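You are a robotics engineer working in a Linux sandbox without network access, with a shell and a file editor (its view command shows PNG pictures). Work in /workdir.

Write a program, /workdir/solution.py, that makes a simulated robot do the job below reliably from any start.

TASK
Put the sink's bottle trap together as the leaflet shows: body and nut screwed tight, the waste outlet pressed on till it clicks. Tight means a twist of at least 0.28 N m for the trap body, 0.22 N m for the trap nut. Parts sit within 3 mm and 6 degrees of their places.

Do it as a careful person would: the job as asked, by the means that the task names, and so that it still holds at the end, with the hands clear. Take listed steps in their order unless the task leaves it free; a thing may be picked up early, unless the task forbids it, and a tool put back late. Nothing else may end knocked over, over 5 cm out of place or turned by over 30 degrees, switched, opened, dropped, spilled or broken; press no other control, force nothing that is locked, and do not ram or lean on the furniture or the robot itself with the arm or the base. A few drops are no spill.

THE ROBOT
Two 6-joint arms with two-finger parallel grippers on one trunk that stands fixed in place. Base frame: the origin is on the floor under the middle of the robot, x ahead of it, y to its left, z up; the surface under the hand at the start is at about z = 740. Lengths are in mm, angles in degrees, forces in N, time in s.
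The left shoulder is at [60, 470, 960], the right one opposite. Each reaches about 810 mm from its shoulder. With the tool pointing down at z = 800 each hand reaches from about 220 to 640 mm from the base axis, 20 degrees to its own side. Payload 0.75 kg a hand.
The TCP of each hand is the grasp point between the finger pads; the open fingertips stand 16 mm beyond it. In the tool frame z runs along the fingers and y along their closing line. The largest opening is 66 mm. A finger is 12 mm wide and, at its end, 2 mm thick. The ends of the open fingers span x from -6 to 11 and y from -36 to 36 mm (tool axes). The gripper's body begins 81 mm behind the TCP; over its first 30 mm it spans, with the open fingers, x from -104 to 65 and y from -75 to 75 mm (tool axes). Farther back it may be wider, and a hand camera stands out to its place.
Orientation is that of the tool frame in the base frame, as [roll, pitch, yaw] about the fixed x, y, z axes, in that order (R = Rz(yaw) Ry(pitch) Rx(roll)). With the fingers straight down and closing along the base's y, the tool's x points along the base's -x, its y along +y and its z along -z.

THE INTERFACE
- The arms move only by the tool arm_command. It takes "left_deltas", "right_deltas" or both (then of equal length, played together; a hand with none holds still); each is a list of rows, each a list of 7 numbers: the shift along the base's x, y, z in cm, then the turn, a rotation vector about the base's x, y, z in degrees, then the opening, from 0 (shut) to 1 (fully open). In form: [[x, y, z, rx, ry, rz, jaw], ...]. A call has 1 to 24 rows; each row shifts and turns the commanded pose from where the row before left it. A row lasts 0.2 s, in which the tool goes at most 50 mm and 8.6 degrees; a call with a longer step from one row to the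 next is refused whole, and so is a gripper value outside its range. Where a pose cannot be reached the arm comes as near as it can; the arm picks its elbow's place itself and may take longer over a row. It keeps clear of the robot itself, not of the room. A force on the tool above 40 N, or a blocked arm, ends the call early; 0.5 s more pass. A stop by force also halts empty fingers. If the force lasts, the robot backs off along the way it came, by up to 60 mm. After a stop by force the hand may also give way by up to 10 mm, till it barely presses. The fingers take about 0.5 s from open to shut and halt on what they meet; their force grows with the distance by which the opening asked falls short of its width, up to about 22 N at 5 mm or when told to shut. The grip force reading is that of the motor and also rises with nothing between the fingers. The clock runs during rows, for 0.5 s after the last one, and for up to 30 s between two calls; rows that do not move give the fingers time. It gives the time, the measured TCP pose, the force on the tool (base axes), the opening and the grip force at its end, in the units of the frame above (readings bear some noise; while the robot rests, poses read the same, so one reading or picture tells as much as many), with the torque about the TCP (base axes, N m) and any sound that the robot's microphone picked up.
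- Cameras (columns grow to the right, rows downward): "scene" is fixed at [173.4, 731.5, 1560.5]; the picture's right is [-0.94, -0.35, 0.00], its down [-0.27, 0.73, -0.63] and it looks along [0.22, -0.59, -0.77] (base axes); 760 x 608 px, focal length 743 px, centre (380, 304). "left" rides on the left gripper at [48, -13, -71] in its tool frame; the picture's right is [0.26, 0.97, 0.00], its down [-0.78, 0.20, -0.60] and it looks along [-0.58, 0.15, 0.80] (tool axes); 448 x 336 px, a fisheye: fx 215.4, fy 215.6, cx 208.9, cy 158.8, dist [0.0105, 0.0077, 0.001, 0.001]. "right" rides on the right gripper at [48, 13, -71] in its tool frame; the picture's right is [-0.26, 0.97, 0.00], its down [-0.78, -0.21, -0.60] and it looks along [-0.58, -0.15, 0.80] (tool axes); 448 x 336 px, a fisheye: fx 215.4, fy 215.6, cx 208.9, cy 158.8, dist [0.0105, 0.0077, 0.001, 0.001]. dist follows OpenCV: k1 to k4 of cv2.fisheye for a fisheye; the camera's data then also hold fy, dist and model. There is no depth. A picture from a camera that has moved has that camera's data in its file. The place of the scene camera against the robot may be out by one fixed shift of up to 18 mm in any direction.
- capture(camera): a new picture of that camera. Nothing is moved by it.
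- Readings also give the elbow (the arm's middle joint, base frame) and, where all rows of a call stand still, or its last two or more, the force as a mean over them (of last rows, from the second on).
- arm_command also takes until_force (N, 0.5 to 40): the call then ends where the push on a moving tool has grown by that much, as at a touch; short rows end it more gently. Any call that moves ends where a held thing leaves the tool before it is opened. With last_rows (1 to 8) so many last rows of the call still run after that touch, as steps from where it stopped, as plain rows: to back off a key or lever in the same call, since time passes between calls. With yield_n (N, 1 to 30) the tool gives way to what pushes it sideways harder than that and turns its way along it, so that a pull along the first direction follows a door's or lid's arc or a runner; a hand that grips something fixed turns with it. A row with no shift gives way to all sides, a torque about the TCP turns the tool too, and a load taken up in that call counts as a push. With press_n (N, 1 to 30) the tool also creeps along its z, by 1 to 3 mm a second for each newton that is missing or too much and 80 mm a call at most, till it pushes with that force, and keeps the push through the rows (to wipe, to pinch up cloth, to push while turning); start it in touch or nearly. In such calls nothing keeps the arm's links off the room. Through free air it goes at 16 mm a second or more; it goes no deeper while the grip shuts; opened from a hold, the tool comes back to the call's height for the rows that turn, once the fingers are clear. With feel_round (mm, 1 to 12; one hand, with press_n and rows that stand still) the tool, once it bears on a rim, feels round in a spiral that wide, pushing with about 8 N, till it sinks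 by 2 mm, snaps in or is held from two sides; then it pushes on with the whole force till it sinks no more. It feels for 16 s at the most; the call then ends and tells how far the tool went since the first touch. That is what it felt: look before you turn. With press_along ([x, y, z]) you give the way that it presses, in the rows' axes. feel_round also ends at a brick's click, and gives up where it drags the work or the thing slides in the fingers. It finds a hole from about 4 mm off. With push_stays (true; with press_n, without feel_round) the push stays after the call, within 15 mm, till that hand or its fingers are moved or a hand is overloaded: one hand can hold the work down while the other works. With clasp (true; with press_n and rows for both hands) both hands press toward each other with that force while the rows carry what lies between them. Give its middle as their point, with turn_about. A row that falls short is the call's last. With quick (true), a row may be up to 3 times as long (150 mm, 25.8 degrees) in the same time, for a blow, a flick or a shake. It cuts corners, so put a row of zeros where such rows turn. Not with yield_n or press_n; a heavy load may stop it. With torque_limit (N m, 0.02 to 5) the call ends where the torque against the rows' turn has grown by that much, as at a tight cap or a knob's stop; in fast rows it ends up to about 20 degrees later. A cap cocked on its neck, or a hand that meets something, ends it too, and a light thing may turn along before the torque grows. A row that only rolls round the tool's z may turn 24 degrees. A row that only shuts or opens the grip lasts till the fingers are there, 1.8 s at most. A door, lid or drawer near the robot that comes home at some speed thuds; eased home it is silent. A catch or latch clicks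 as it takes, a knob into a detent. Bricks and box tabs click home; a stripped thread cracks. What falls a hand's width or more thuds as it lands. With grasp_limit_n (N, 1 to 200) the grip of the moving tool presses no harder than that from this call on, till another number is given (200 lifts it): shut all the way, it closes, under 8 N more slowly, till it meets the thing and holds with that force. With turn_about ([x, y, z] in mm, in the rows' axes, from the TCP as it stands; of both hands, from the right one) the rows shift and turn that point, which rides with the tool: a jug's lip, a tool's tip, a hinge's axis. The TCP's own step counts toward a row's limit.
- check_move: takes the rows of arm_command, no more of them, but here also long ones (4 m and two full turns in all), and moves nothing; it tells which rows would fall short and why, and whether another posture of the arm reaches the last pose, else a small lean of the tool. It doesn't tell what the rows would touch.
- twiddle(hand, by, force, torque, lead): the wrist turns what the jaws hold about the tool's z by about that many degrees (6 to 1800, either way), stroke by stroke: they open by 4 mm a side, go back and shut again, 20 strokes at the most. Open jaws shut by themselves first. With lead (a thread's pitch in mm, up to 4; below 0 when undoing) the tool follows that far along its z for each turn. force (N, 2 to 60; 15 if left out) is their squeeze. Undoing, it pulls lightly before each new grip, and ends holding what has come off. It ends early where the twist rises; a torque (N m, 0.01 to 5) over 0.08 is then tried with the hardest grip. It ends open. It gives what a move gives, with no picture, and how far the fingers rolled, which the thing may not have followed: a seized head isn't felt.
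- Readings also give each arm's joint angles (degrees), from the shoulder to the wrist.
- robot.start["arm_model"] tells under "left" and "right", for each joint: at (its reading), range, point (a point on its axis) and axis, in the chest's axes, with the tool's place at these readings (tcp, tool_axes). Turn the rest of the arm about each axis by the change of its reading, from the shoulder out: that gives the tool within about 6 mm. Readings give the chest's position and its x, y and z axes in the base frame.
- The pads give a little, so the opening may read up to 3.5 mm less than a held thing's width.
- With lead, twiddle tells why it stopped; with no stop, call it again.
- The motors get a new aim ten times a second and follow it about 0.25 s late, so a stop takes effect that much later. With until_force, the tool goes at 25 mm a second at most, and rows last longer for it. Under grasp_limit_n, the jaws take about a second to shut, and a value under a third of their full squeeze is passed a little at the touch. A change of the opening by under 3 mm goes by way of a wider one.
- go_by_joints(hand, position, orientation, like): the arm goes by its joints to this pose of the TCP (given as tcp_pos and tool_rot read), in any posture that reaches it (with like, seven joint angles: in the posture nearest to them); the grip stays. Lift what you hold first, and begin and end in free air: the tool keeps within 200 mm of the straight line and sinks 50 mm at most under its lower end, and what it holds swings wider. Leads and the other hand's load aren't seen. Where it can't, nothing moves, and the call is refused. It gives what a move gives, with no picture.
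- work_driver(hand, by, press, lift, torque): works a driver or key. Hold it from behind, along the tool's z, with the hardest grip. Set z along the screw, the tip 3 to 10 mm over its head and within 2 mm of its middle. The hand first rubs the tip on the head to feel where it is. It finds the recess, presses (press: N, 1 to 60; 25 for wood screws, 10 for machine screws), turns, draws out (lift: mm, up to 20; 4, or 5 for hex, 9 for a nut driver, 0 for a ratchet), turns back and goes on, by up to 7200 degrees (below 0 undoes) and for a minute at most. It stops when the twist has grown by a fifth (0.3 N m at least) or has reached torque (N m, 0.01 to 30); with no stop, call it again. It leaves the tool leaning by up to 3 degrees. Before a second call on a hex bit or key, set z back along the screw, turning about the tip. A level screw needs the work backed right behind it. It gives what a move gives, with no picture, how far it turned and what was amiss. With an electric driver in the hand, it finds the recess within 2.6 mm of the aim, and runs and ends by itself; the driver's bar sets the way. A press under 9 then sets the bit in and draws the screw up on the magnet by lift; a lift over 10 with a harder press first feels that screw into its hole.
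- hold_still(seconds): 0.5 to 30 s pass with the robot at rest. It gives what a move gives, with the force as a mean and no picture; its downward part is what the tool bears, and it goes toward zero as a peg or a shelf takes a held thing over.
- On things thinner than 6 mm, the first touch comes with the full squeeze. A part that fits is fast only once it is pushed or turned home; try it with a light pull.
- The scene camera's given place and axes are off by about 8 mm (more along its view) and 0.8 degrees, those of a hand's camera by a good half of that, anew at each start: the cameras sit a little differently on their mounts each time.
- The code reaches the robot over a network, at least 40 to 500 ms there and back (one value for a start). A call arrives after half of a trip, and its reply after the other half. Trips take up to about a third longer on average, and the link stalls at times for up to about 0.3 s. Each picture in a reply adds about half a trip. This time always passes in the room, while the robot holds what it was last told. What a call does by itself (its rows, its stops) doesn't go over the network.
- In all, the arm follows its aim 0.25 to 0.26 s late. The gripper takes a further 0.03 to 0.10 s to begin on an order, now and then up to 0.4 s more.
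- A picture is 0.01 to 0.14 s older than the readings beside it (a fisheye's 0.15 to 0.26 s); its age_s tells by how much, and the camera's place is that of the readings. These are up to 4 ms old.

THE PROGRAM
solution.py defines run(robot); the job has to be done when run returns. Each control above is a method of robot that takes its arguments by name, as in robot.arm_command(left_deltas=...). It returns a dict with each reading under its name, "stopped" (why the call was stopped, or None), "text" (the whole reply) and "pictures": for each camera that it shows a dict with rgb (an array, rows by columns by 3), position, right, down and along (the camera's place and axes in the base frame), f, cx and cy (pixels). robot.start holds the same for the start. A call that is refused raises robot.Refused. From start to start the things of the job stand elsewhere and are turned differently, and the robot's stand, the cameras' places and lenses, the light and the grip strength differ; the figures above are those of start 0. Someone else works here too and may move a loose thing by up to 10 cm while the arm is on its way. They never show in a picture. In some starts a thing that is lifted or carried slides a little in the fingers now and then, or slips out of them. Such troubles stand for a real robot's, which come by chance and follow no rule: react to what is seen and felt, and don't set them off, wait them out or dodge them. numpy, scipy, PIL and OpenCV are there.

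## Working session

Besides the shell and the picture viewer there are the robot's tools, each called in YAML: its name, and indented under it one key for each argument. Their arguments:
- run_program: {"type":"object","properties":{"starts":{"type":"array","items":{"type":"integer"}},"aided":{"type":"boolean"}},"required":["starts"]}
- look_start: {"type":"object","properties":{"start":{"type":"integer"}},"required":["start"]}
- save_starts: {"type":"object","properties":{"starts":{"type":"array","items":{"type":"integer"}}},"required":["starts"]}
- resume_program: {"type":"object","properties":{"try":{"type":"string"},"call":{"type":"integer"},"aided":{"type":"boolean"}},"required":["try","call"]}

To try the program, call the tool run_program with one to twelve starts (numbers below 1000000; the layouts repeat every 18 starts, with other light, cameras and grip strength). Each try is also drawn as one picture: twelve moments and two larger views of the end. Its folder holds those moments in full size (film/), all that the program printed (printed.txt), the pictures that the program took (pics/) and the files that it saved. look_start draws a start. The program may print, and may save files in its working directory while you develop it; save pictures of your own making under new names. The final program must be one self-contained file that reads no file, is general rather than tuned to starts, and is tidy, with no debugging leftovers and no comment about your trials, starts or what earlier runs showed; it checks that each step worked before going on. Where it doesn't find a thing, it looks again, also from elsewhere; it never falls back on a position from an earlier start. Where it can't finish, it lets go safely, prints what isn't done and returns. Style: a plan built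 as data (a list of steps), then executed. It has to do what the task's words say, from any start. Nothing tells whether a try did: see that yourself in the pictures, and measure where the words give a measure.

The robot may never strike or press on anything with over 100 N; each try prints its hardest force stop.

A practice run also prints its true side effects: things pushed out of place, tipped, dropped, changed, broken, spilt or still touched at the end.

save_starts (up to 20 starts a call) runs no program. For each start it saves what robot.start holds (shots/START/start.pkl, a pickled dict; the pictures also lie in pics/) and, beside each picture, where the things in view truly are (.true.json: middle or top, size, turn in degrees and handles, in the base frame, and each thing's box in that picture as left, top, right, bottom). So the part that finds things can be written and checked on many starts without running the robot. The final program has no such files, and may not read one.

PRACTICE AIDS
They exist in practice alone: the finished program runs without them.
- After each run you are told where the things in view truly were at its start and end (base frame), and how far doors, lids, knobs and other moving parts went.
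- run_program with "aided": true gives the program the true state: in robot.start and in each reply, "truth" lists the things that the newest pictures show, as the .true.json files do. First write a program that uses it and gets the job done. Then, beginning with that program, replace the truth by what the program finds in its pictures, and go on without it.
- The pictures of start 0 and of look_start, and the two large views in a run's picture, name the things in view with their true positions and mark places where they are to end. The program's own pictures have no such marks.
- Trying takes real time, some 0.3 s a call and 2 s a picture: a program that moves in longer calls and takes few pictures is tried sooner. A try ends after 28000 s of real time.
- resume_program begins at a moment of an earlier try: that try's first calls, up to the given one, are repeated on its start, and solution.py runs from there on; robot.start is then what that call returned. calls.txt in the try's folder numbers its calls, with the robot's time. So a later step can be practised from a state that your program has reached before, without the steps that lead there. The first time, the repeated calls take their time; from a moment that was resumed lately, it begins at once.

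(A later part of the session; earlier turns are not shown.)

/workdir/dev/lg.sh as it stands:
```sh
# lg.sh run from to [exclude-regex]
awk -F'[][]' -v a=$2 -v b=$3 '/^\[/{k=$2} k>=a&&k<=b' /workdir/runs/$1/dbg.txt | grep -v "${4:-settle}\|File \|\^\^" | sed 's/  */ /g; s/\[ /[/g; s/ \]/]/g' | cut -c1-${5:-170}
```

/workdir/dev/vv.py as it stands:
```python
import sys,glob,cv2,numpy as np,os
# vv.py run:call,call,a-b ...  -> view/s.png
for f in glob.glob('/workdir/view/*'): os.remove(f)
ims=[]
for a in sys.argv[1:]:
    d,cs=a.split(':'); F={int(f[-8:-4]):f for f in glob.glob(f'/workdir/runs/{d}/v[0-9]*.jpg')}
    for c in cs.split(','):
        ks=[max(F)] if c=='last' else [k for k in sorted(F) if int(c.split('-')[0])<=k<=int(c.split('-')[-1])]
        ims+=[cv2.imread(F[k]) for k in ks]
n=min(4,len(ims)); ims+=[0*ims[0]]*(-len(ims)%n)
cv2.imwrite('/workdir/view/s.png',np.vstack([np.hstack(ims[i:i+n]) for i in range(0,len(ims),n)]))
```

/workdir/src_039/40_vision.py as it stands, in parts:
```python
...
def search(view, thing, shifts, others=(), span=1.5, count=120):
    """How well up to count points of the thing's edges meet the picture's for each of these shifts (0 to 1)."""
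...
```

```bash
cd /workdir && python3 dev/vv.py 039_start604:113-119,225 039_start609:150-152,155 039_start610:104-106 039_start608:last; X='travel\|settle\|  stack\|  load\|REPLY\|strange\|press\|grasps'; grep -h -- "---\|TROUBLE\|sits sieve\|recognise sieve" runs/039_start608/dbg.txt | sed 's/  */ /g' | cut -c1-190; for s in 600 601 602 603 605 606 607 611; do echo "## $s"; grep -h -- "---\|TROUBLE\|  move " runs/039_start$s/dbg.txt | grep -v "TROUBLE slip" | sed 's/  */ /g' | cut -c1-110; done
```

```text
[108] --- dropped body from [401.9 114.9 882.1] stack [366.2 74.9]
[108] TROUBLE slip
[433] --- dropped washer from [310.5 150.7 956.1] stack [362.2 76.3]
[433] TROUBLE slip
[509] --- dropped nut from [364.4 88.6 977. ] stack [361.5 76.3]
[509] TROUBLE slip
[540] TROUBLE no hand can get at the nut
[728] TROUBLE the stack is not in the fingers
[888] --- dropped sieve from [ 441.6 74.8 1006.6] stack [452.7 95.1]
[888] TROUBLE slip
[900] sits sieve 0.26 0.18 0.15 sieve [441. 73.] z963 yaw-153 t0 | cup [452. 95.] z740 yaw146 t0
[919] recognise sieve [(36, 100.0), (34, 90.0), (33, 180.0), (33, 50.0), (32, 90.0)] sieve [441. 73.] z963 yaw-153 t0
[929] recognise sieve [(16, 60.0), (15, 40.0), (14, 40.0), (14, 0.0), (13, 150.0)] sieve [441. 73.] z963 yaw-153 t0
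[939] recognise sieve [(52, 10.0), (45, 110.0), (45, 100.0), (43, 130.0), (43, 100.0)] sieve [441. 73.] z963 yaw-153 t0
[949] recognise sieve [(19, 140.0), (17, 140.0), (17, 40.0), (16, 150.0), (16, 120.0)] sieve [441. 73.] z963 yaw-153 t0
[959] recognise sieve [(23, 0.0), (19, 120.0), (18, 150.0), (18, 110.0), (17, 180.0)] sieve [441. 73.] z963 yaw-153 t0
[1005] recognise sieve [(47, 120.0), (46, 120.0), (44, 120.0), (43, 150.0), (42, 160.0)] sieve [441. 73.] z963 yaw-155 t0
[1014] recognise sieve [(43, 80.0), (41, 100.0), (39, 60.0), (38, 100.0), (36, 110.0)] sieve [441. 73.] z963 yaw-155 t0
[1023] recognise sieve [(45, 100.0), (44, 110.0), (44, 80.0), (43, 130.0), (43, 110.0)] sieve [441. 73.] z963 yaw-155 t0
[1023] TROUBLE the sieve can't be seen
[1037] TROUBLE the stack is not where it was
[1066] sits sieve 0.44 0.39 0.32 sieve [455. 99.] z930 yaw155 t61 | cup [452. 95.] z740 yaw146 t0
## 600
[83] --- dropped seal from [332.9 2.1 847.4] stack [346.2 -15.3]
[193] move washer to [530. -10. 740.] lean 0 to 0 at 5.090228449460325
[218] TROUBLE the seal can't be seen
[327] TROUBLE the seal can't be seen
[415] move body to [340. 0. 740.] lean 0 to 0 at 72
[436] TROUBLE the left arm stopped short: stopped in row 12 (left hand): the held thing left the tool; the com
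[462] move body to [300. 260. 740.] lean 91 to 0 at 76
[501] move body to [272.4 228.5 771.1] lean 93 to 93 at 10
[530] move body to [380. 260. 744.] lean 94 to 0 at 76
[553] move body to [340. -0. 740.] lean 0 to 0 at 72
[596] --- dropped body from [ 417. -129. 834.8] stack [ 385.3 -157.9]
[621] move body to [268.5 287.5 771.8] lean 93 to 93 at 10
[648] move body to [420. 260. 744.] lean 94 to 0 at 76
[693] move body to [268.5 287.6 770.1] lean 93 to 93 at 10
[723] move body to [300. 260. 740.] lean 93 to 0 at 76
[752] move body to [340. 0. 740.] lean 1 to 0 at 72
[922] move pipe to [400. 190. 744.] lean 90 to 0 at 30
[940] TROUBLE the left arm stopped short: out of reach
[957] move pipe to [400. 190. 744.] lean 90 to 0 at 30
[1003] move pipe to [400. 190. 744.] lean 90 to 0 at 30
[1047] move pipe to [404.6 205.7 759.7] lean 90 to 90 at 30
[1089] move pipe to [450. 170. 744.] lean 89 to 0 at 30
[1120] move pipe to [340. -0. 740.] lean 0 to 0 at 72
## 601
[253] --- dropped pipe from [396.5 72.1 918. ] stack [344. 17.7]
[296] move pipe to [350. 200. 740.] lean 89 to 0 at 30
[429] --- dropped nut from [355.4 -4.2 971. ] stack [344.1 17.1]
[622] --- dropped outlet from [388.7 -32.8 970.1] stack [344.6 17.5]
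[693] --- dropped sieve from [ 390.8 78. 1008. ] stack [339.4 16.2]
[714] TROUBLE no hand can get at the sieve
[743] move sieve to [287.7 230.2 750.3] lean 125 to 35 at 12
[768] TROUBLE the left arm stopped short: out of reach
[785] move sieve to [287.7 230.4 750.5] lean 126 to 36 at 12
## 602
[41] move cup to [440. -50. 744.] lean 0 to 0 at 38
[94] move seal to [440. -50. 744.] lean 0 to 0 at -1.5
[159] move body to [440. -50. 744.] lean 0 to 0 at 72
[200] --- dropped body from [ 397.7 -131.6 834.1] stack [ 367.6 -162.7]
[225] move body to [530. 20. 740.] lean 91 to 0 at 76
[253] move body to [440. -50. 744.] lean 0 to 0 at 72
[437] move pipe to [290. -80. 744.] lean 0 to 0 at 72
[507] --- dropped washer from [405.6 -74.4 959.7] stack [ 367.3 -164.1]
[589] --- dropped nut from [371.4 -76.3 964.8] stack [ 366.6 -165. ]
[857] --- dropped sieve from [ 368.9 -102.2 988.9] stack [ 364.7 -165.2]
[975] move sieve to [290. 0. 744.] lean 3 to 0 at 25
## 603
[82] --- dropped seal from [348.3 75.3 852.4] stack [366.7 65.3]
[186] TROUBLE the seal can't be seen
[274] TROUBLE the seal doesn't go down to its seat
[503] move pipe to [300. 0. 740.] lean 0 to 0 at 72
[585] --- dropped washer from [402.6 143.3 960. ] stack [440.9 128.1]
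[664] TROUBLE the washer can't be seen
[777] TROUBLE the washer can't be seen
[890] TROUBLE the washer can't be seen
[1022] TROUBLE the washer can't be seen
[1130] TROUBLE the washer can't be seen
## 605
[109] --- dropped body from [341.7 -8.1 875.9] stack [346.3 -9.7]
[116] TROUBLE the stack is not where it was
[140] TROUBLE the stack is not where it was
[164] TROUBLE the stack is not where it was
[189] TROUBLE the stack is not where it was
[213] TROUBLE the stack is not where it was
## 606
[126] --- dropped seal from [365.6 -84.4 878. ] stack [ 345.2 -163.3]
[150] move sieve to [490. 40. 740.] lean 2 to 0 at 25
[176] TROUBLE no hand can get at the seal
[214] move body to [390. 0. 740.] lean 0 to 0 at 72
[254] --- dropped body from [382.9 -88.8 857.9] stack [ 340.8 -165.2]
[427] --- dropped pipe from [ 356.3 -152.5 913.3] stack [ 342.4 -166.9]
[458] move pipe to [490. -80. 744.] lean 81 to 0 at 30
[561] --- dropped washer from [ 355.5 -126.7 969.5] stack [ 341.7 -166.8]
[613] move washer to [390. 0. 740.] lean 4 to 0 at 5.8567256581192355
## 607
[297] --- dropped pipe from [431.7 5.6 907.8] stack [393. 65.3]
[323] move pipe to [300. 270. 744.] lean 90 to 0 at 30
[429] --- dropped nut from [451. 103.1 905. ] stack [392.8 64.1]
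[543] TROUBLE the nut can't be seen
[677] TROUBLE the nut can't be seen
[807] TROUBLE the nut can't be seen
[936] TROUBLE the nut can't be seen
[1088] TROUBLE no hand can get at the nut
## 611
[113] --- dropped body from [388.2 26.3 854.1] stack [347.1 -10.1]
[277] TROUBLE the left arm stopped short: out of reach
[358] --- dropped pipe from [438.5 -3.7 924.7] stack [348.4 -6.1]
[509] --- dropped washer from [361.3 29.7 965.4] stack [344.9 -0.5]
[584] --- dropped nut from [357.2 17.9 966.4] stack [345.6 -1.4]
[617] move outlet to [470. -70. 744.] lean 0 to 0 at 27
[635] TROUBLE no hand can get at the nut
[641] move nut to [328.7 232.3 766.6] lean 96 to 96 at 12
[659] move nut to [320. 240. 740.] lean 95 to 0 at 12
```

View /workdir/view/s.png

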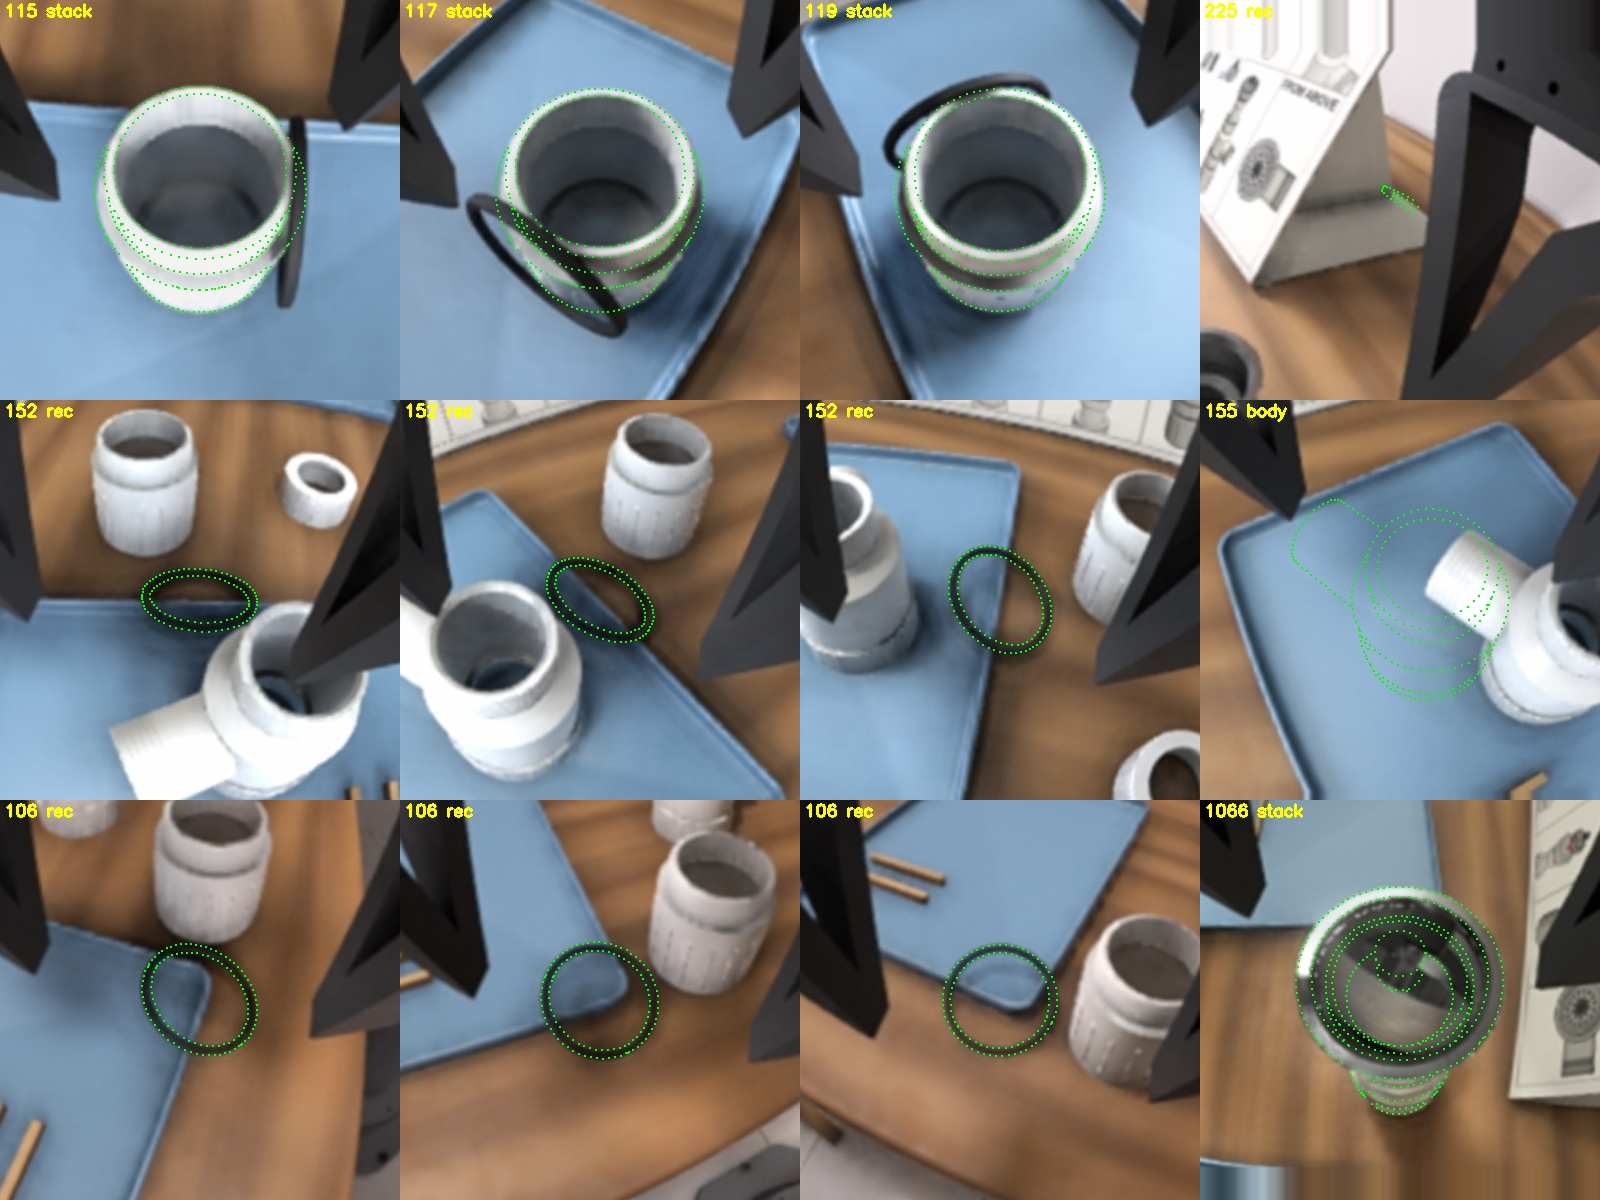

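```bash
cd /workdir; sh dev/lg.sh 039_start605 108 220 'travel\|settle\|press\|grasps' 200 | head -24; python3 dev/vv.py 039_start605:110-220 039_start608:890-900,1030-1040 
python3 - <<'EOF'
import glob,re,collections
R=collections.defaultdict(list)
for f in glob.glob('/workdir/runs/03[1-9]_*/dbg.txt'):
    for l in open(f):
        m=re.search(r'recognise (\w+) \[\((\d+),',l)
        if m and int(m[2])>=48: R[m[1]].append(int(m[2]))
for k,v in R.items(): print(k,*sorted(v))
R=collections.defaultdict(list)
for f in glob.glob('/workdir/runs/03[1-9]_*/dbg.txt')+glob.glob('/workdir/runs/026_*/dbg.txt'):
    for l in open(f):
        m=re.search(r'sits (\w+) ((?:[-\d.]+ )+)',l)
        if m: R[m[1]].append(int(100*max(map(float,m[2].split()))))
for k,v in R.items(): print('sits',k,*sorted(v))
EOF
```

```text
[108] REPLY arm_command {'heard': 'thud'}
[109] REPLY arm_command {'heard': 'thud'}
[109] --- dropped body from [341.7 -8.1 875.9] stack [346.3 -9.7]
[109] TROUBLE slip
[116] stack moved [4.5 -1.7 0.5] err [1. 3. 1.4] tilt [0.7 0.3] q 0.31/257
[116] TROUBLE the stack is not where it was
[130] stack found [348.3 -13.7 740.] 1.9679251614039368 err [-0.7 -0.7 0.] tilt [0. 0.]
[133] stack moved [1.5 2. 0.3] err [0.8 1.7 0.3] tilt [0.4 0.] q 0.87/308
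[135] stack moved [0.4 -0.7 -0.7] err [1.2 1. -0.4] tilt [0.4 0.] q 0.81/309 0.84/307
[137] stack moved [0.2 0.3 -0.] err [1.6 1.3 -0.4] tilt [0.3 -0.2] q 0.82/308 0.83/304 0.71/307
[140] stack moved [4. 1.5 -0.2] err [4.8 1.6 -0.6] tilt [-0.1 0.2] q 0.29/249
[140] TROUBLE the stack is not where it was
[154] stack found [348.6 -13.7 740.] 1.9847060845356725 err [-0.4 -0.7 0.] tilt [0. 0.]
[157] stack moved [1.3 2. 0.2] err [0.9 1.7 0.2] tilt [0.4 -0.] q 0.88/309
[159] stack moved [0.4 -0.6 -0.7] err [1.3 1. -0.4] tilt [0.3 -0.] q 0.82/308 0.84/308
[161] stack moved [0.1 0. -0.1] err [1.6 0.9 -0.6] tilt [0.3 -0.2] q 0.81/308 0.84/308 0.74/306
[164] stack moved [0.5 -0.2 0.1] err [1.3 1.8 -0.5] tilt [0.7 0.1] q 0.32/285
[164] TROUBLE the stack is not where it was
[178] stack found [348.6 -14.1 740.] 1.984514589105785 err [-0.4 -1.1 0.] tilt [0. 0.]
[181] stack moved [1.3 2.1 -0.1] err [0.9 1.5 -0.1] tilt [0.4 0.] q 0.87/312
[183] stack moved [0.4 -0.7 -0.7] err [1.3 0.8 -0.7] tilt [0.4 0.] q 0.81/307 0.84/307
[185] stack moved [0. 0.2 0.2] err [1.5 1. -0.6] tilt [0.3 -0.1] q 0.84/310 0.85/306 0.71/312
[189] stack moved [4.3 0.7 -0.1] err [4.5 1.3 -0.7] tilt [0.2 0.3] q 0.29/250
[189] TROUBLE the stack is not where it was
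body 56 65 72 72 74 75 75 76 78 78 78 78 78 79 79 80 80 80 80 80 80 81 81 81 81 81 81 82 82 82 82 82 82 82 82 83 83 83 83 84 85 85 85 85 86 86 86 87 87 87 88 88
cup 71 71 72 75 77 77 77 77 78 78 79 80 81 81 81 81 82 82 82 82 83 83 86 87 89
nut 48 49 49 57 58 65 70 70 81 84 86 88 88 89 90 92 92
sieve 51 52 57 61 62 62 62 65 66 69 70 70 71 73
washer 68 69 72 76 76 78 81 81 89
seal 49 49 52 54 78 82 85 90 90 91 93 95 96 96 97 97
pipe 57 67 70 72 76 78 80 81 81 81 82 82 82 84 85 85 86 87 87 88 88 88 89 90
outlet 73 74 77 77 78 79 79 80 81 81 82
sits seal 19 30 32 48 56 60 73 74 78 87 87 93 98 100 102 102 105 106 107 108 111 111 112 112 113 114 115 118 118 119 119 119 119 121 122 125 127
sits pipe -42 100 110 117 118 119 120 121 121 121 123 124 125 126 126 126 126 126 127 128 130 131 132 132 133 133 137 141 147
sits washer 52 56 69 72 75 78 78 80 82 83 83 83 86 87 87 87 89 90 90 91 92 93 94 96 96 96 99 102 103
sits nut 7 8 28 76 88 90 102 104 105 106 107 108 109 110 115 119 120 121 123 126 132
sits outlet 103 104 107 113 117 118 121 122 122 127 127 128 129 134 134 135 135 135 136 142 145 150 161
sits sieve 26 44 53 54 56 56 56 56 59 59 60 63 63 63 66 67 68 71 72 72 75 79 81 83
```

View /workdir/view/s.png

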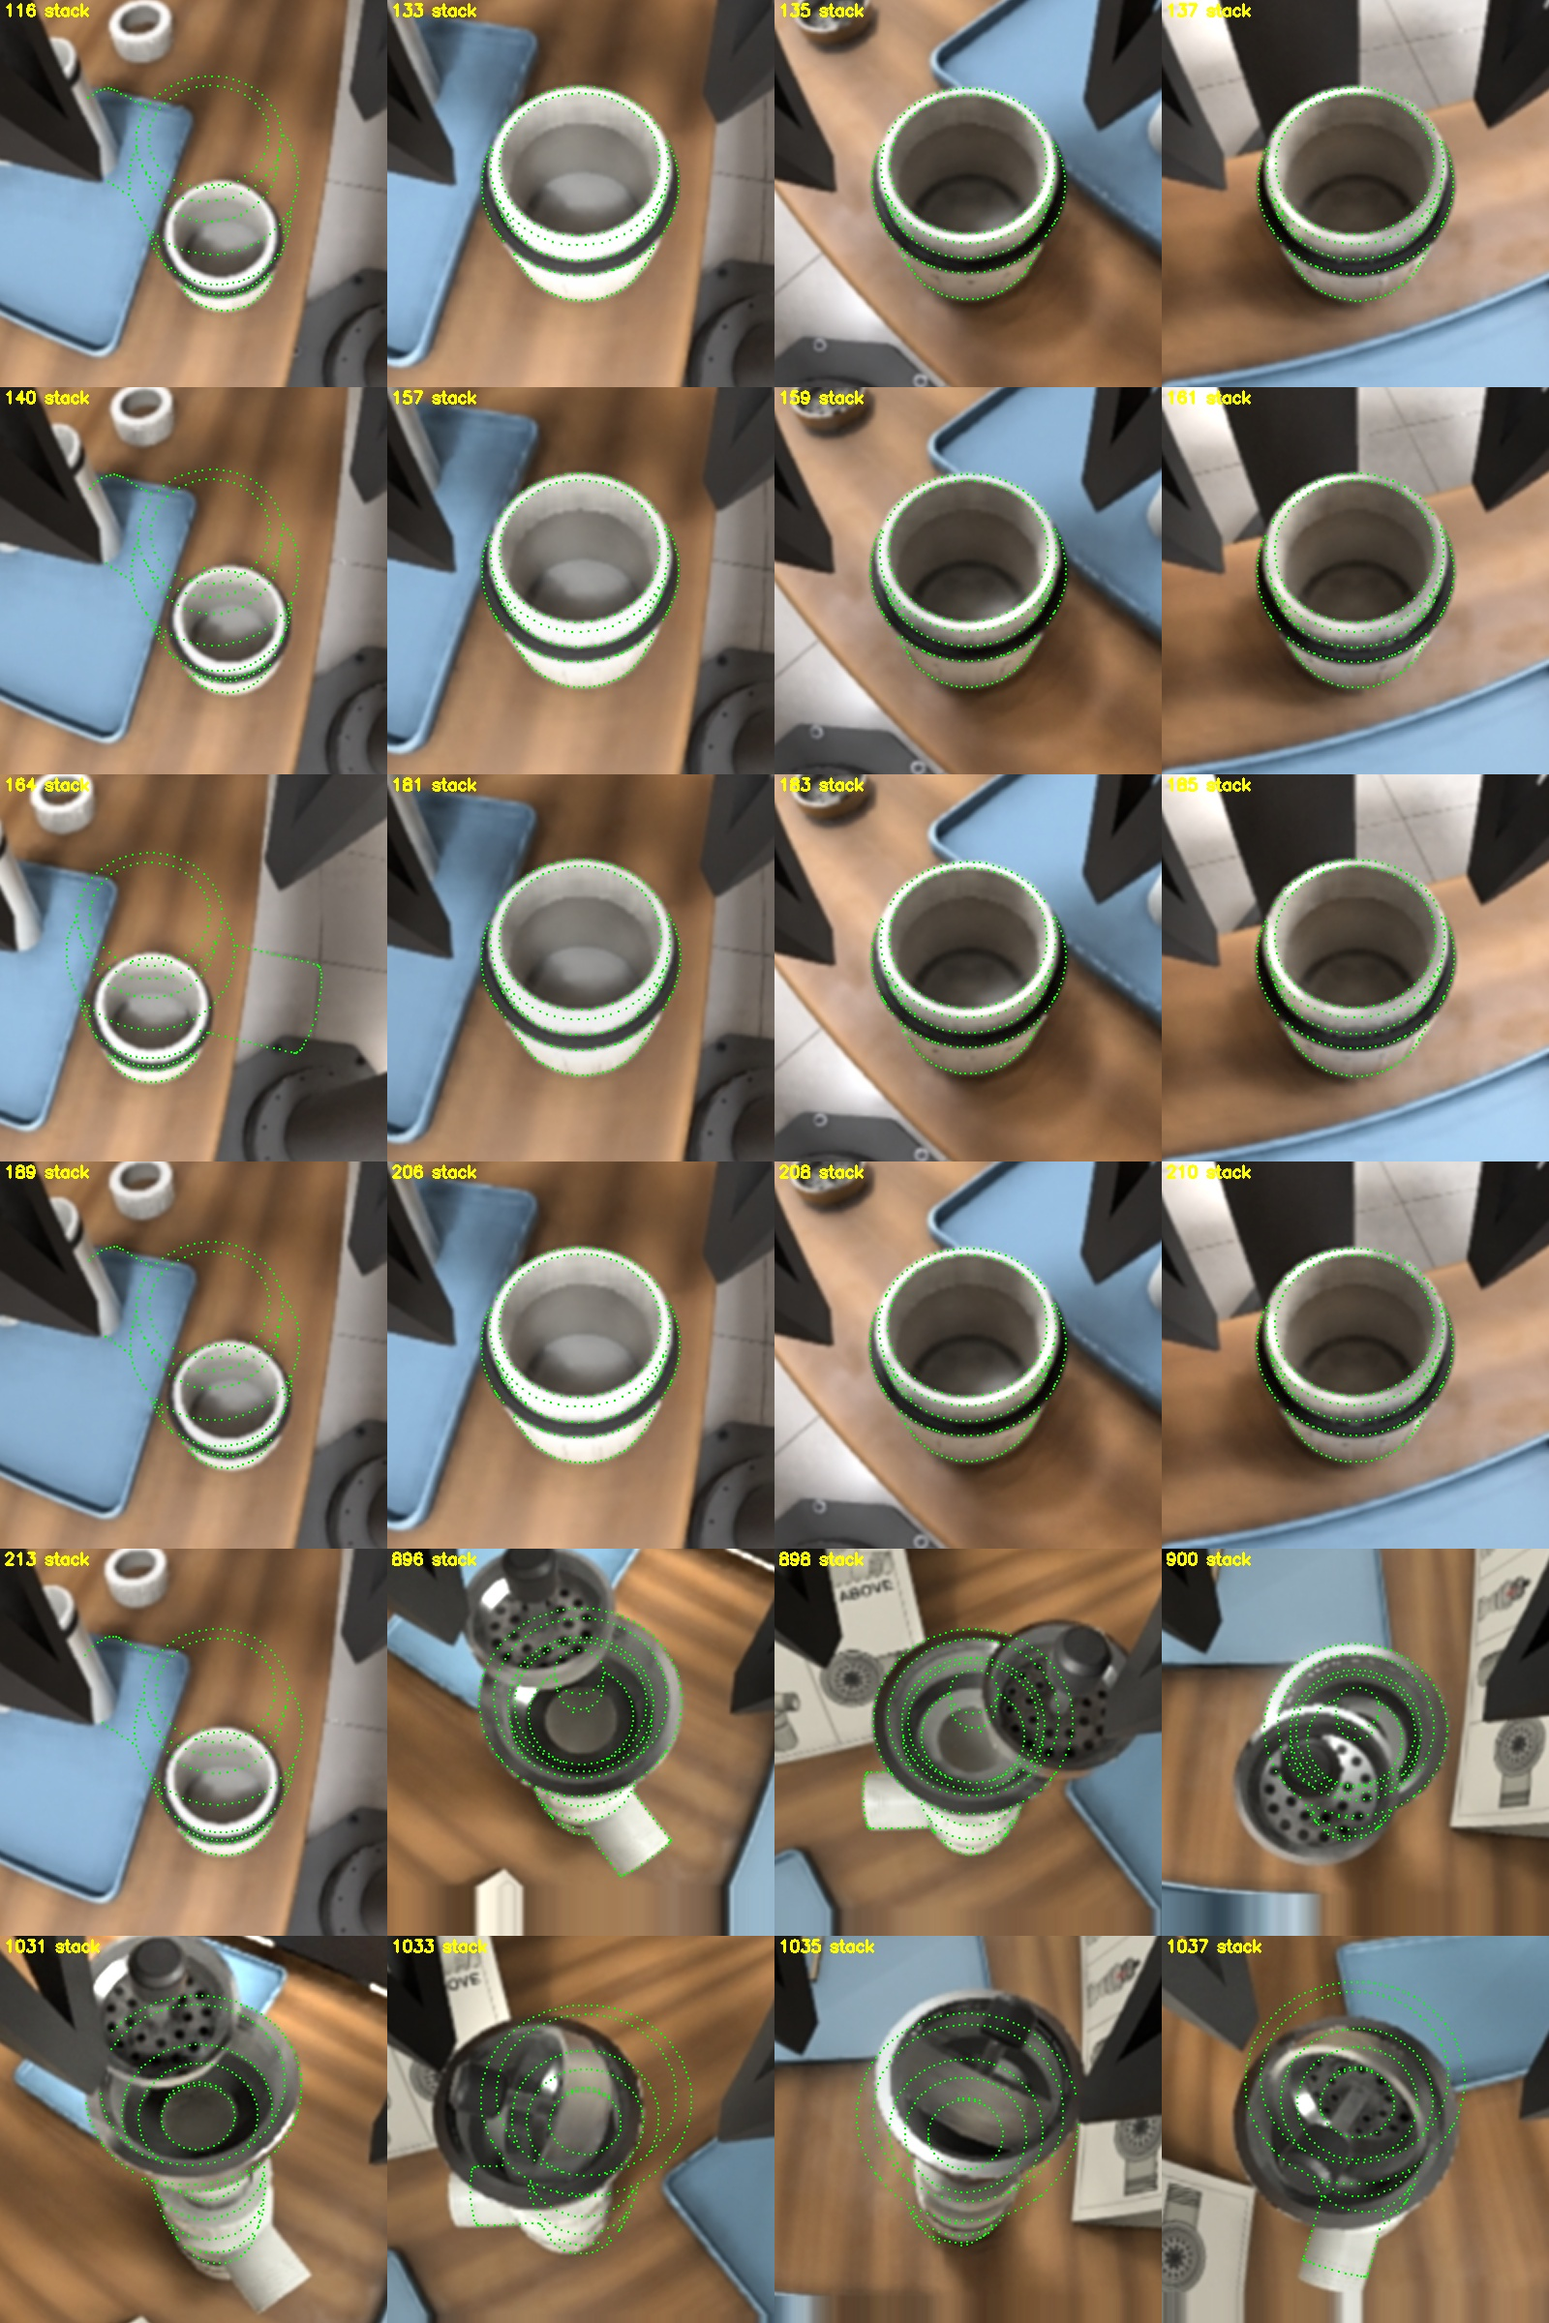

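```bash
cd /workdir && grep -h "sits seal\|sits washer" runs/03[1-9]_*/dbg.txt runs/026_*/dbg.txt | awk '{m=$4; for(i=5;i<=6;i++) if($i+0>m) m=$i+0; if(m<0.75) print}' | sed 's/  */ /g' | cut -c1-150; sh dev/lg.sh 039_start603 186 330 'travel\|settle\|press\|grasps\|  stack\|strange' 170 | head -40; sed -n 1,83p src/10_geometry.py | grep -A4 "def tool_pose\|def lean_of\|def best_of"; grep -n -A32 "^def locate" src/40_vision.py
```

```text
[550] sits washer 0.57 washer [ 366. -162.] z880 yaw132 t0 | cup [ 365. -161.] z740 yaw-101 t0
[402] sits washer 0.72 washer [ 346. -161.] z884 yaw-64 t0 | cup [ 345. -161.] z744 yaw-42 t0
[304] sits washer 0.69 washer [341. 185.] z880 yaw-90 t0 | cup [341. 185.] z740 yaw81 t0
[93] sits seal 0.74 seal [366. 222.] z792 yaw-18 t0 | cup [366. 222.] z740 yaw-52 t0
[46] sits seal 0.24 0.19 0.30 seal [448. 126.] z738 yaw4 t57 | cup [444. 80.] z740 yaw-38 t0
[208] sits seal 0.17 0.17 0.19 seal [448. 126.] z738 yaw4 t57 | cup [444. 80.] z740 yaw-38 t0
[94] sits seal -0.35 0.57 0.41 seal [321. 8.] z749 yaw-87 t83 | cup [341. -11.] z740 yaw122 t0
[230] sits seal -0.31 0.60 0.44 seal [321. 8.] z749 yaw-87 t83 | cup [341. -11.] z740 yaw122 t0
[94] sits seal 0.05 0.04 0.32 seal [340. 76.] z736 yaw-64 t78 | cup [370. 62.] z740 yaw-178 t0
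[119] sits seal 0.48 0.11 0.29 seal [ 339. -173.] z754 yaw81 t84 | cup [ 367. -178.] z744 yaw59 t0
[441] sits washer 0.52 washer [ 364. -165.] z880 yaw133 t0 | cup [ 363. -164.] z740 yaw-152 t0
[88] sits seal 0.73 seal [393. 110.] z792 yaw-40 t0 | cup [393. 110.] z740 yaw-16 t0
[186] recognise seal [(33, 40.0), (31, 30.0), (31, 10.0), (28, 10.0), (27, 30.0)] seal [340. 76.] z736 yaw-64 t78
[186] TROUBLE the seal can't be seen
[191] site [450. 120. 740.] cost 3.8 5.0 reach [524.1 707.2]
[205] gripped cup 56.6 miss [0.7 1.5 0.2]
[233] recognise seal [(97, 0.0), (96, 0.0)] seal [313. 81.] z740 yaw-167 t180
[234] grasp seal left tilt 0 heading -57 bank 0 seal [313. 81.] z740 yaw-167 t180
[236] sight seal moved [0.4 0.4 0.1] err [-3.2 2.7 2.5] tilt [-0.8 0.1] q 0.96 237
[238] sight seal moved [-0.2 0. 0.3] err [-3.4 2.8 2.8] tilt [-0.7 0.1] q 0.97 246
[248] shut seal 57.2 miss [-1.5 -1.6 1.] F [-3.2 6.5 13.9]
[251] load change [-3.8 -1. -0.7] [-0.4 0.1 -6.] q 0.80 204 w 57.2
[253] load change [-1.2 -0.1 -0.3] [-0.1 0.2 0.2] q 0.86 207 w 57.2
[257] load change [-0.2 -0.2 -0.1] [-0.1 0.1 0.1] q 0.88 208 w 57.2
[258] hover [1. -0.9 71.4]
[259] entered [0.5 -0.4 60.4] rim 66 F [0.6 -0.1 1.7]
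[264] seated [2.7 -0.2 58.6] F [-2.6 2.2 8.9] seal [450. 119.] z798 yaw-151 t178 | cup [450. 119.] z740 yaw-61 t1
[271] seated [3.2 -1.7 58.6] F [-2.6 3.8 16.] seal [450. 118.] z798 yaw-151 t179 | cup [450. 118.] z740 yaw-61 t1
[274] seated [2.6 -1.4 58.5] F [0.7 1.2 18.] seal [450. 118.] z798 yaw-151 t179 | cup [449. 118.] z740 yaw-61 t1
[274] TROUBLE the seal doesn't go down to its seat
[277] load change [-0.2 0.6 -0.1] [0.1 -0. -0.] q 0.97 211 w 57.2
[284] sight seal moved [-3.8 1.9 -2.] err [-6.3 4.4 11.1] tilt [-0.1 0.6] q 0.45 240
[306] recognise seal [(96, 0.0)] seal [315. 75.] z740 yaw-168 t180
[307] grasp seal left tilt 0 heading -89 bank 0 seal [315. 75.] z740 yaw-168 t180
[309] sight seal moved [0.7 0.3 0.1] err [-2.9 2.6 2.5] tilt [-0.9 0.2] q 0.96 238
[313] sight seal moved [0.2 -0.1 0.2] err [-2.7 2.4 2.7] tilt [-0.8 0.3] q 0.95 246
[323] shut seal 57.8 miss [-0.3 0.7 1.2] F [-3.2 8.4 11.6]
[326] load change [-0.1 0.7 0.] [-0.2 -0.1 -0.7] q 0.96 221 w 57.8
[328] load change [-0.3 0.1 -0.] [-0. -0. -0.] q 0.89 219 w 57.8
[330] load change [0.1 0.1 0.] [-0. 0. 0.] q 0.89 221 w 57.8
def lean_of(pose):
    return np.degrees(np.arccos(np.clip(pose[2, 2], -1, 1)))


def bearing(v):
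--
def tool_pose(point, heading, tilt=0.0, bank=0.0):
    """Fingers down, their closing line across the heading, tips tilted toward it and banked to its left."""
    return shift(*point) @ turn(z=heading) @ turn(x=bank) @ turn(y=180.0 - tilt)


def best_of(options):
    """The choice with the highest score among (score, choice) pairs."""
    return max(options, key=lambda option: option[0])[1]


250:def locate(view, thing, height, reach, depth, others=()):
251-    """Moves the thing to where the picture bears it out best, by up to reach sideways and depth in height.
252-
253-    It may lean a little about the point at this height. Gives the share of its edges that are borne out.
254-    """
255-    first, shifts, options = thing.pose, grid((reach, 1), (reach, 1), (0, 1)), []
256-    for rise in grid((depth, 2))[:, 0]:
257-        thing.pose = shift(z=rise) @ first
258-        thing.pose = shift(*shifts[search(view, thing, shifts, others).argmax()]) @ thing.pose
259-        pivot = shift(*on_axis(thing.pose, height))
260-        fit([view], [thing], [(thing, pivot, [0.8, 0.8, 6, 5, 5, 0.3])], others, (2, 1.4, 1))
261-        share = agreement(view, thing, others)[0]
262-        options.append((share - 0.07 * (rise / max(depth, 6)) ** 2, (share, thing.pose)))
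263-    share, thing.pose = best_of(options)
264-    return share
```

```bash
cd /workdir && grep -h "sits [a-z]* [-0-9.]* [-0-9.]* [-0-9.]* " runs/02[5-9]_*/dbg.txt runs/03[0-9]_*/dbg.txt | sed 's/  */ /g' | cut -c1-130; echo; sh dev/lg.sh 039_start600 94 420 'travel\|settle\|press\|grasps\|  stack\|strange\|  load\|recognise seal \[([1-4]' 150 | head -30
```

```text
[452] sits washer 0.80 0.76 0.76 washer [ 364. -165.] z880 yaw133 t0 | cup [ 363. -164.] z740 yaw-152 t0
[561] sits washer 0.83 0.76 0.75 washer [ 366. -162.] z880 yaw132 t0 | cup [ 365. -161.] z740 yaw-101 t0
[46] sits seal 0.24 0.19 0.30 seal [448. 126.] z738 yaw4 t57 | cup [444. 80.] z740 yaw-38 t0
[208] sits seal 0.17 0.17 0.19 seal [448. 126.] z738 yaw4 t57 | cup [444. 80.] z740 yaw-38 t0
[94] sits seal -0.35 0.57 0.41 seal [321. 8.] z749 yaw-87 t83 | cup [341. -11.] z740 yaw122 t0
[230] sits seal -0.31 0.60 0.44 seal [321. 8.] z749 yaw-87 t83 | cup [341. -11.] z740 yaw122 t0
[441] sits nut 0.07 0.01 -0.11 nut [ 452. -271.] z740 yaw-15 t0 | cup [340. 17.] z744 yaw-32 t0
[94] sits seal 0.05 0.04 0.32 seal [340. 76.] z736 yaw-64 t78 | cup [370. 62.] z740 yaw-178 t0
[119] sits seal 0.48 0.11 0.29 seal [ 339. -173.] z754 yaw81 t84 | cup [ 367. -178.] z744 yaw59 t0
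[438] sits pipe -0.49 -0.47 -0.42 pipe [332. -62.] z744 yaw90 t82 | cup [ 339. -165.] z744 yaw-53 t0
[521] sits nut -0.01 0.06 0.08 nut [370. 118.] z736 yaw156 t90 | cup [360. 77.] z740 yaw148 t0
[900] sits sieve 0.26 0.18 0.15 sieve [441. 73.] z963 yaw-153 t0 | cup [452. 95.] z740 yaw146 t0
[1066] sits sieve 0.44 0.39 0.32 sieve [455. 99.] z930 yaw155 t61 | cup [452. 95.] z740 yaw146 t0
[595] sits nut -0.07 0.25 0.29 nut [393. 122.] z731 yaw179 t97 | cup [348. -1.] z744 yaw135 t0

[94] sits seal -0.35 0.57 0.41 seal [321. 8.] z749 yaw-87 t83 | cup [341. -11.] z740 yaw122 t0
[193] move washer to [530. -10. 740.] lean 0 to 0 at 5.090228449460325
[193] grasp washer right tilt 31 heading 1 bank 0 washer [310. 71.] z740 yaw-147 t0
[195] sight washer moved [-0.2 -1.6 1.9] err [5.6 -3. 1.9] tilt [-0.1 0.1] q 0.91 198
[197] sight washer moved [0.6 0.1 0.] err [6.3 -2.9 1.9] tilt [-0.2 -0.1] q 0.88 207
[207] shut washer 38.4 miss [-0.6 -1.4 -1.8] F [-1.8 -3.4 3.7]
[218] sight washer moved [-0.1 0.2 -1.9] err [6.3 -3.4 1.1] tilt [0.1 -0.1] q 0.90 193
[218] TROUBLE the seal can't be seen
[230] sits seal -0.31 0.60 0.44 seal [321. 8.] z749 yaw-87 t83 | cup [341. -11.] z740 yaw122 t0
[327] TROUBLE the seal can't be seen
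[332] site [390. -150. 744.] cost 7.6 8.4 reach [702.4 459.7]
[347] gripped cup 56.7 miss [0.7 -0.1 -0.4]
[377] recognise seal [(96, 0.0)] seal [300. 43.] z740 yaw122 t180
[379] grasp seal right tilt 0 heading 64 bank 0 seal [300. 43.] z740 yaw122 t180
[382] sight seal moved [1.2 -2.7 1.9] err [5.9 -4.3 3.1] tilt [-0.7 -0.3] q 0.85 248
[386] sight seal moved [-0.1 0.1 -0.1] err [5.8 -4.2 3.] tilt [-0.7 0.2] q 0.85 247
[396] shut seal 57.2 miss [0.5 0. -0.2] F [0.6 -2.1 6.8]
[404] hover [0.9 0.9 70.5]
[405] entered [-2.9 -1.5 59.1] rim 66 F [-1.3 -2.1 1.2]
[408] seated [-0. 0.5 53.8] F [-1.9 -2.9 6.3] seal [381. -156.] z798 yaw101 t180 | cup [382. -155.] z744 yaw-25 t0
[413] sits seal 1.21 seal [381. -154.] z796 yaw102 t180 | cup [381. -154.] z744 yaw-25 t0
[413] === 3 screw the body on t=830 cpu=77
[415] move body to [340. 0. 740.] lean 0 to 0 at 72
[415] grasp body left tilt 0 heading -32 bank 0 body [548. 177.] z744 yaw30 t0
[417] sight body moved [-3.1 0.1 1.9] err [6.5 -3.6 1.9] tilt [-0.6 -0.5] yaw -1 q 0.81 225
```

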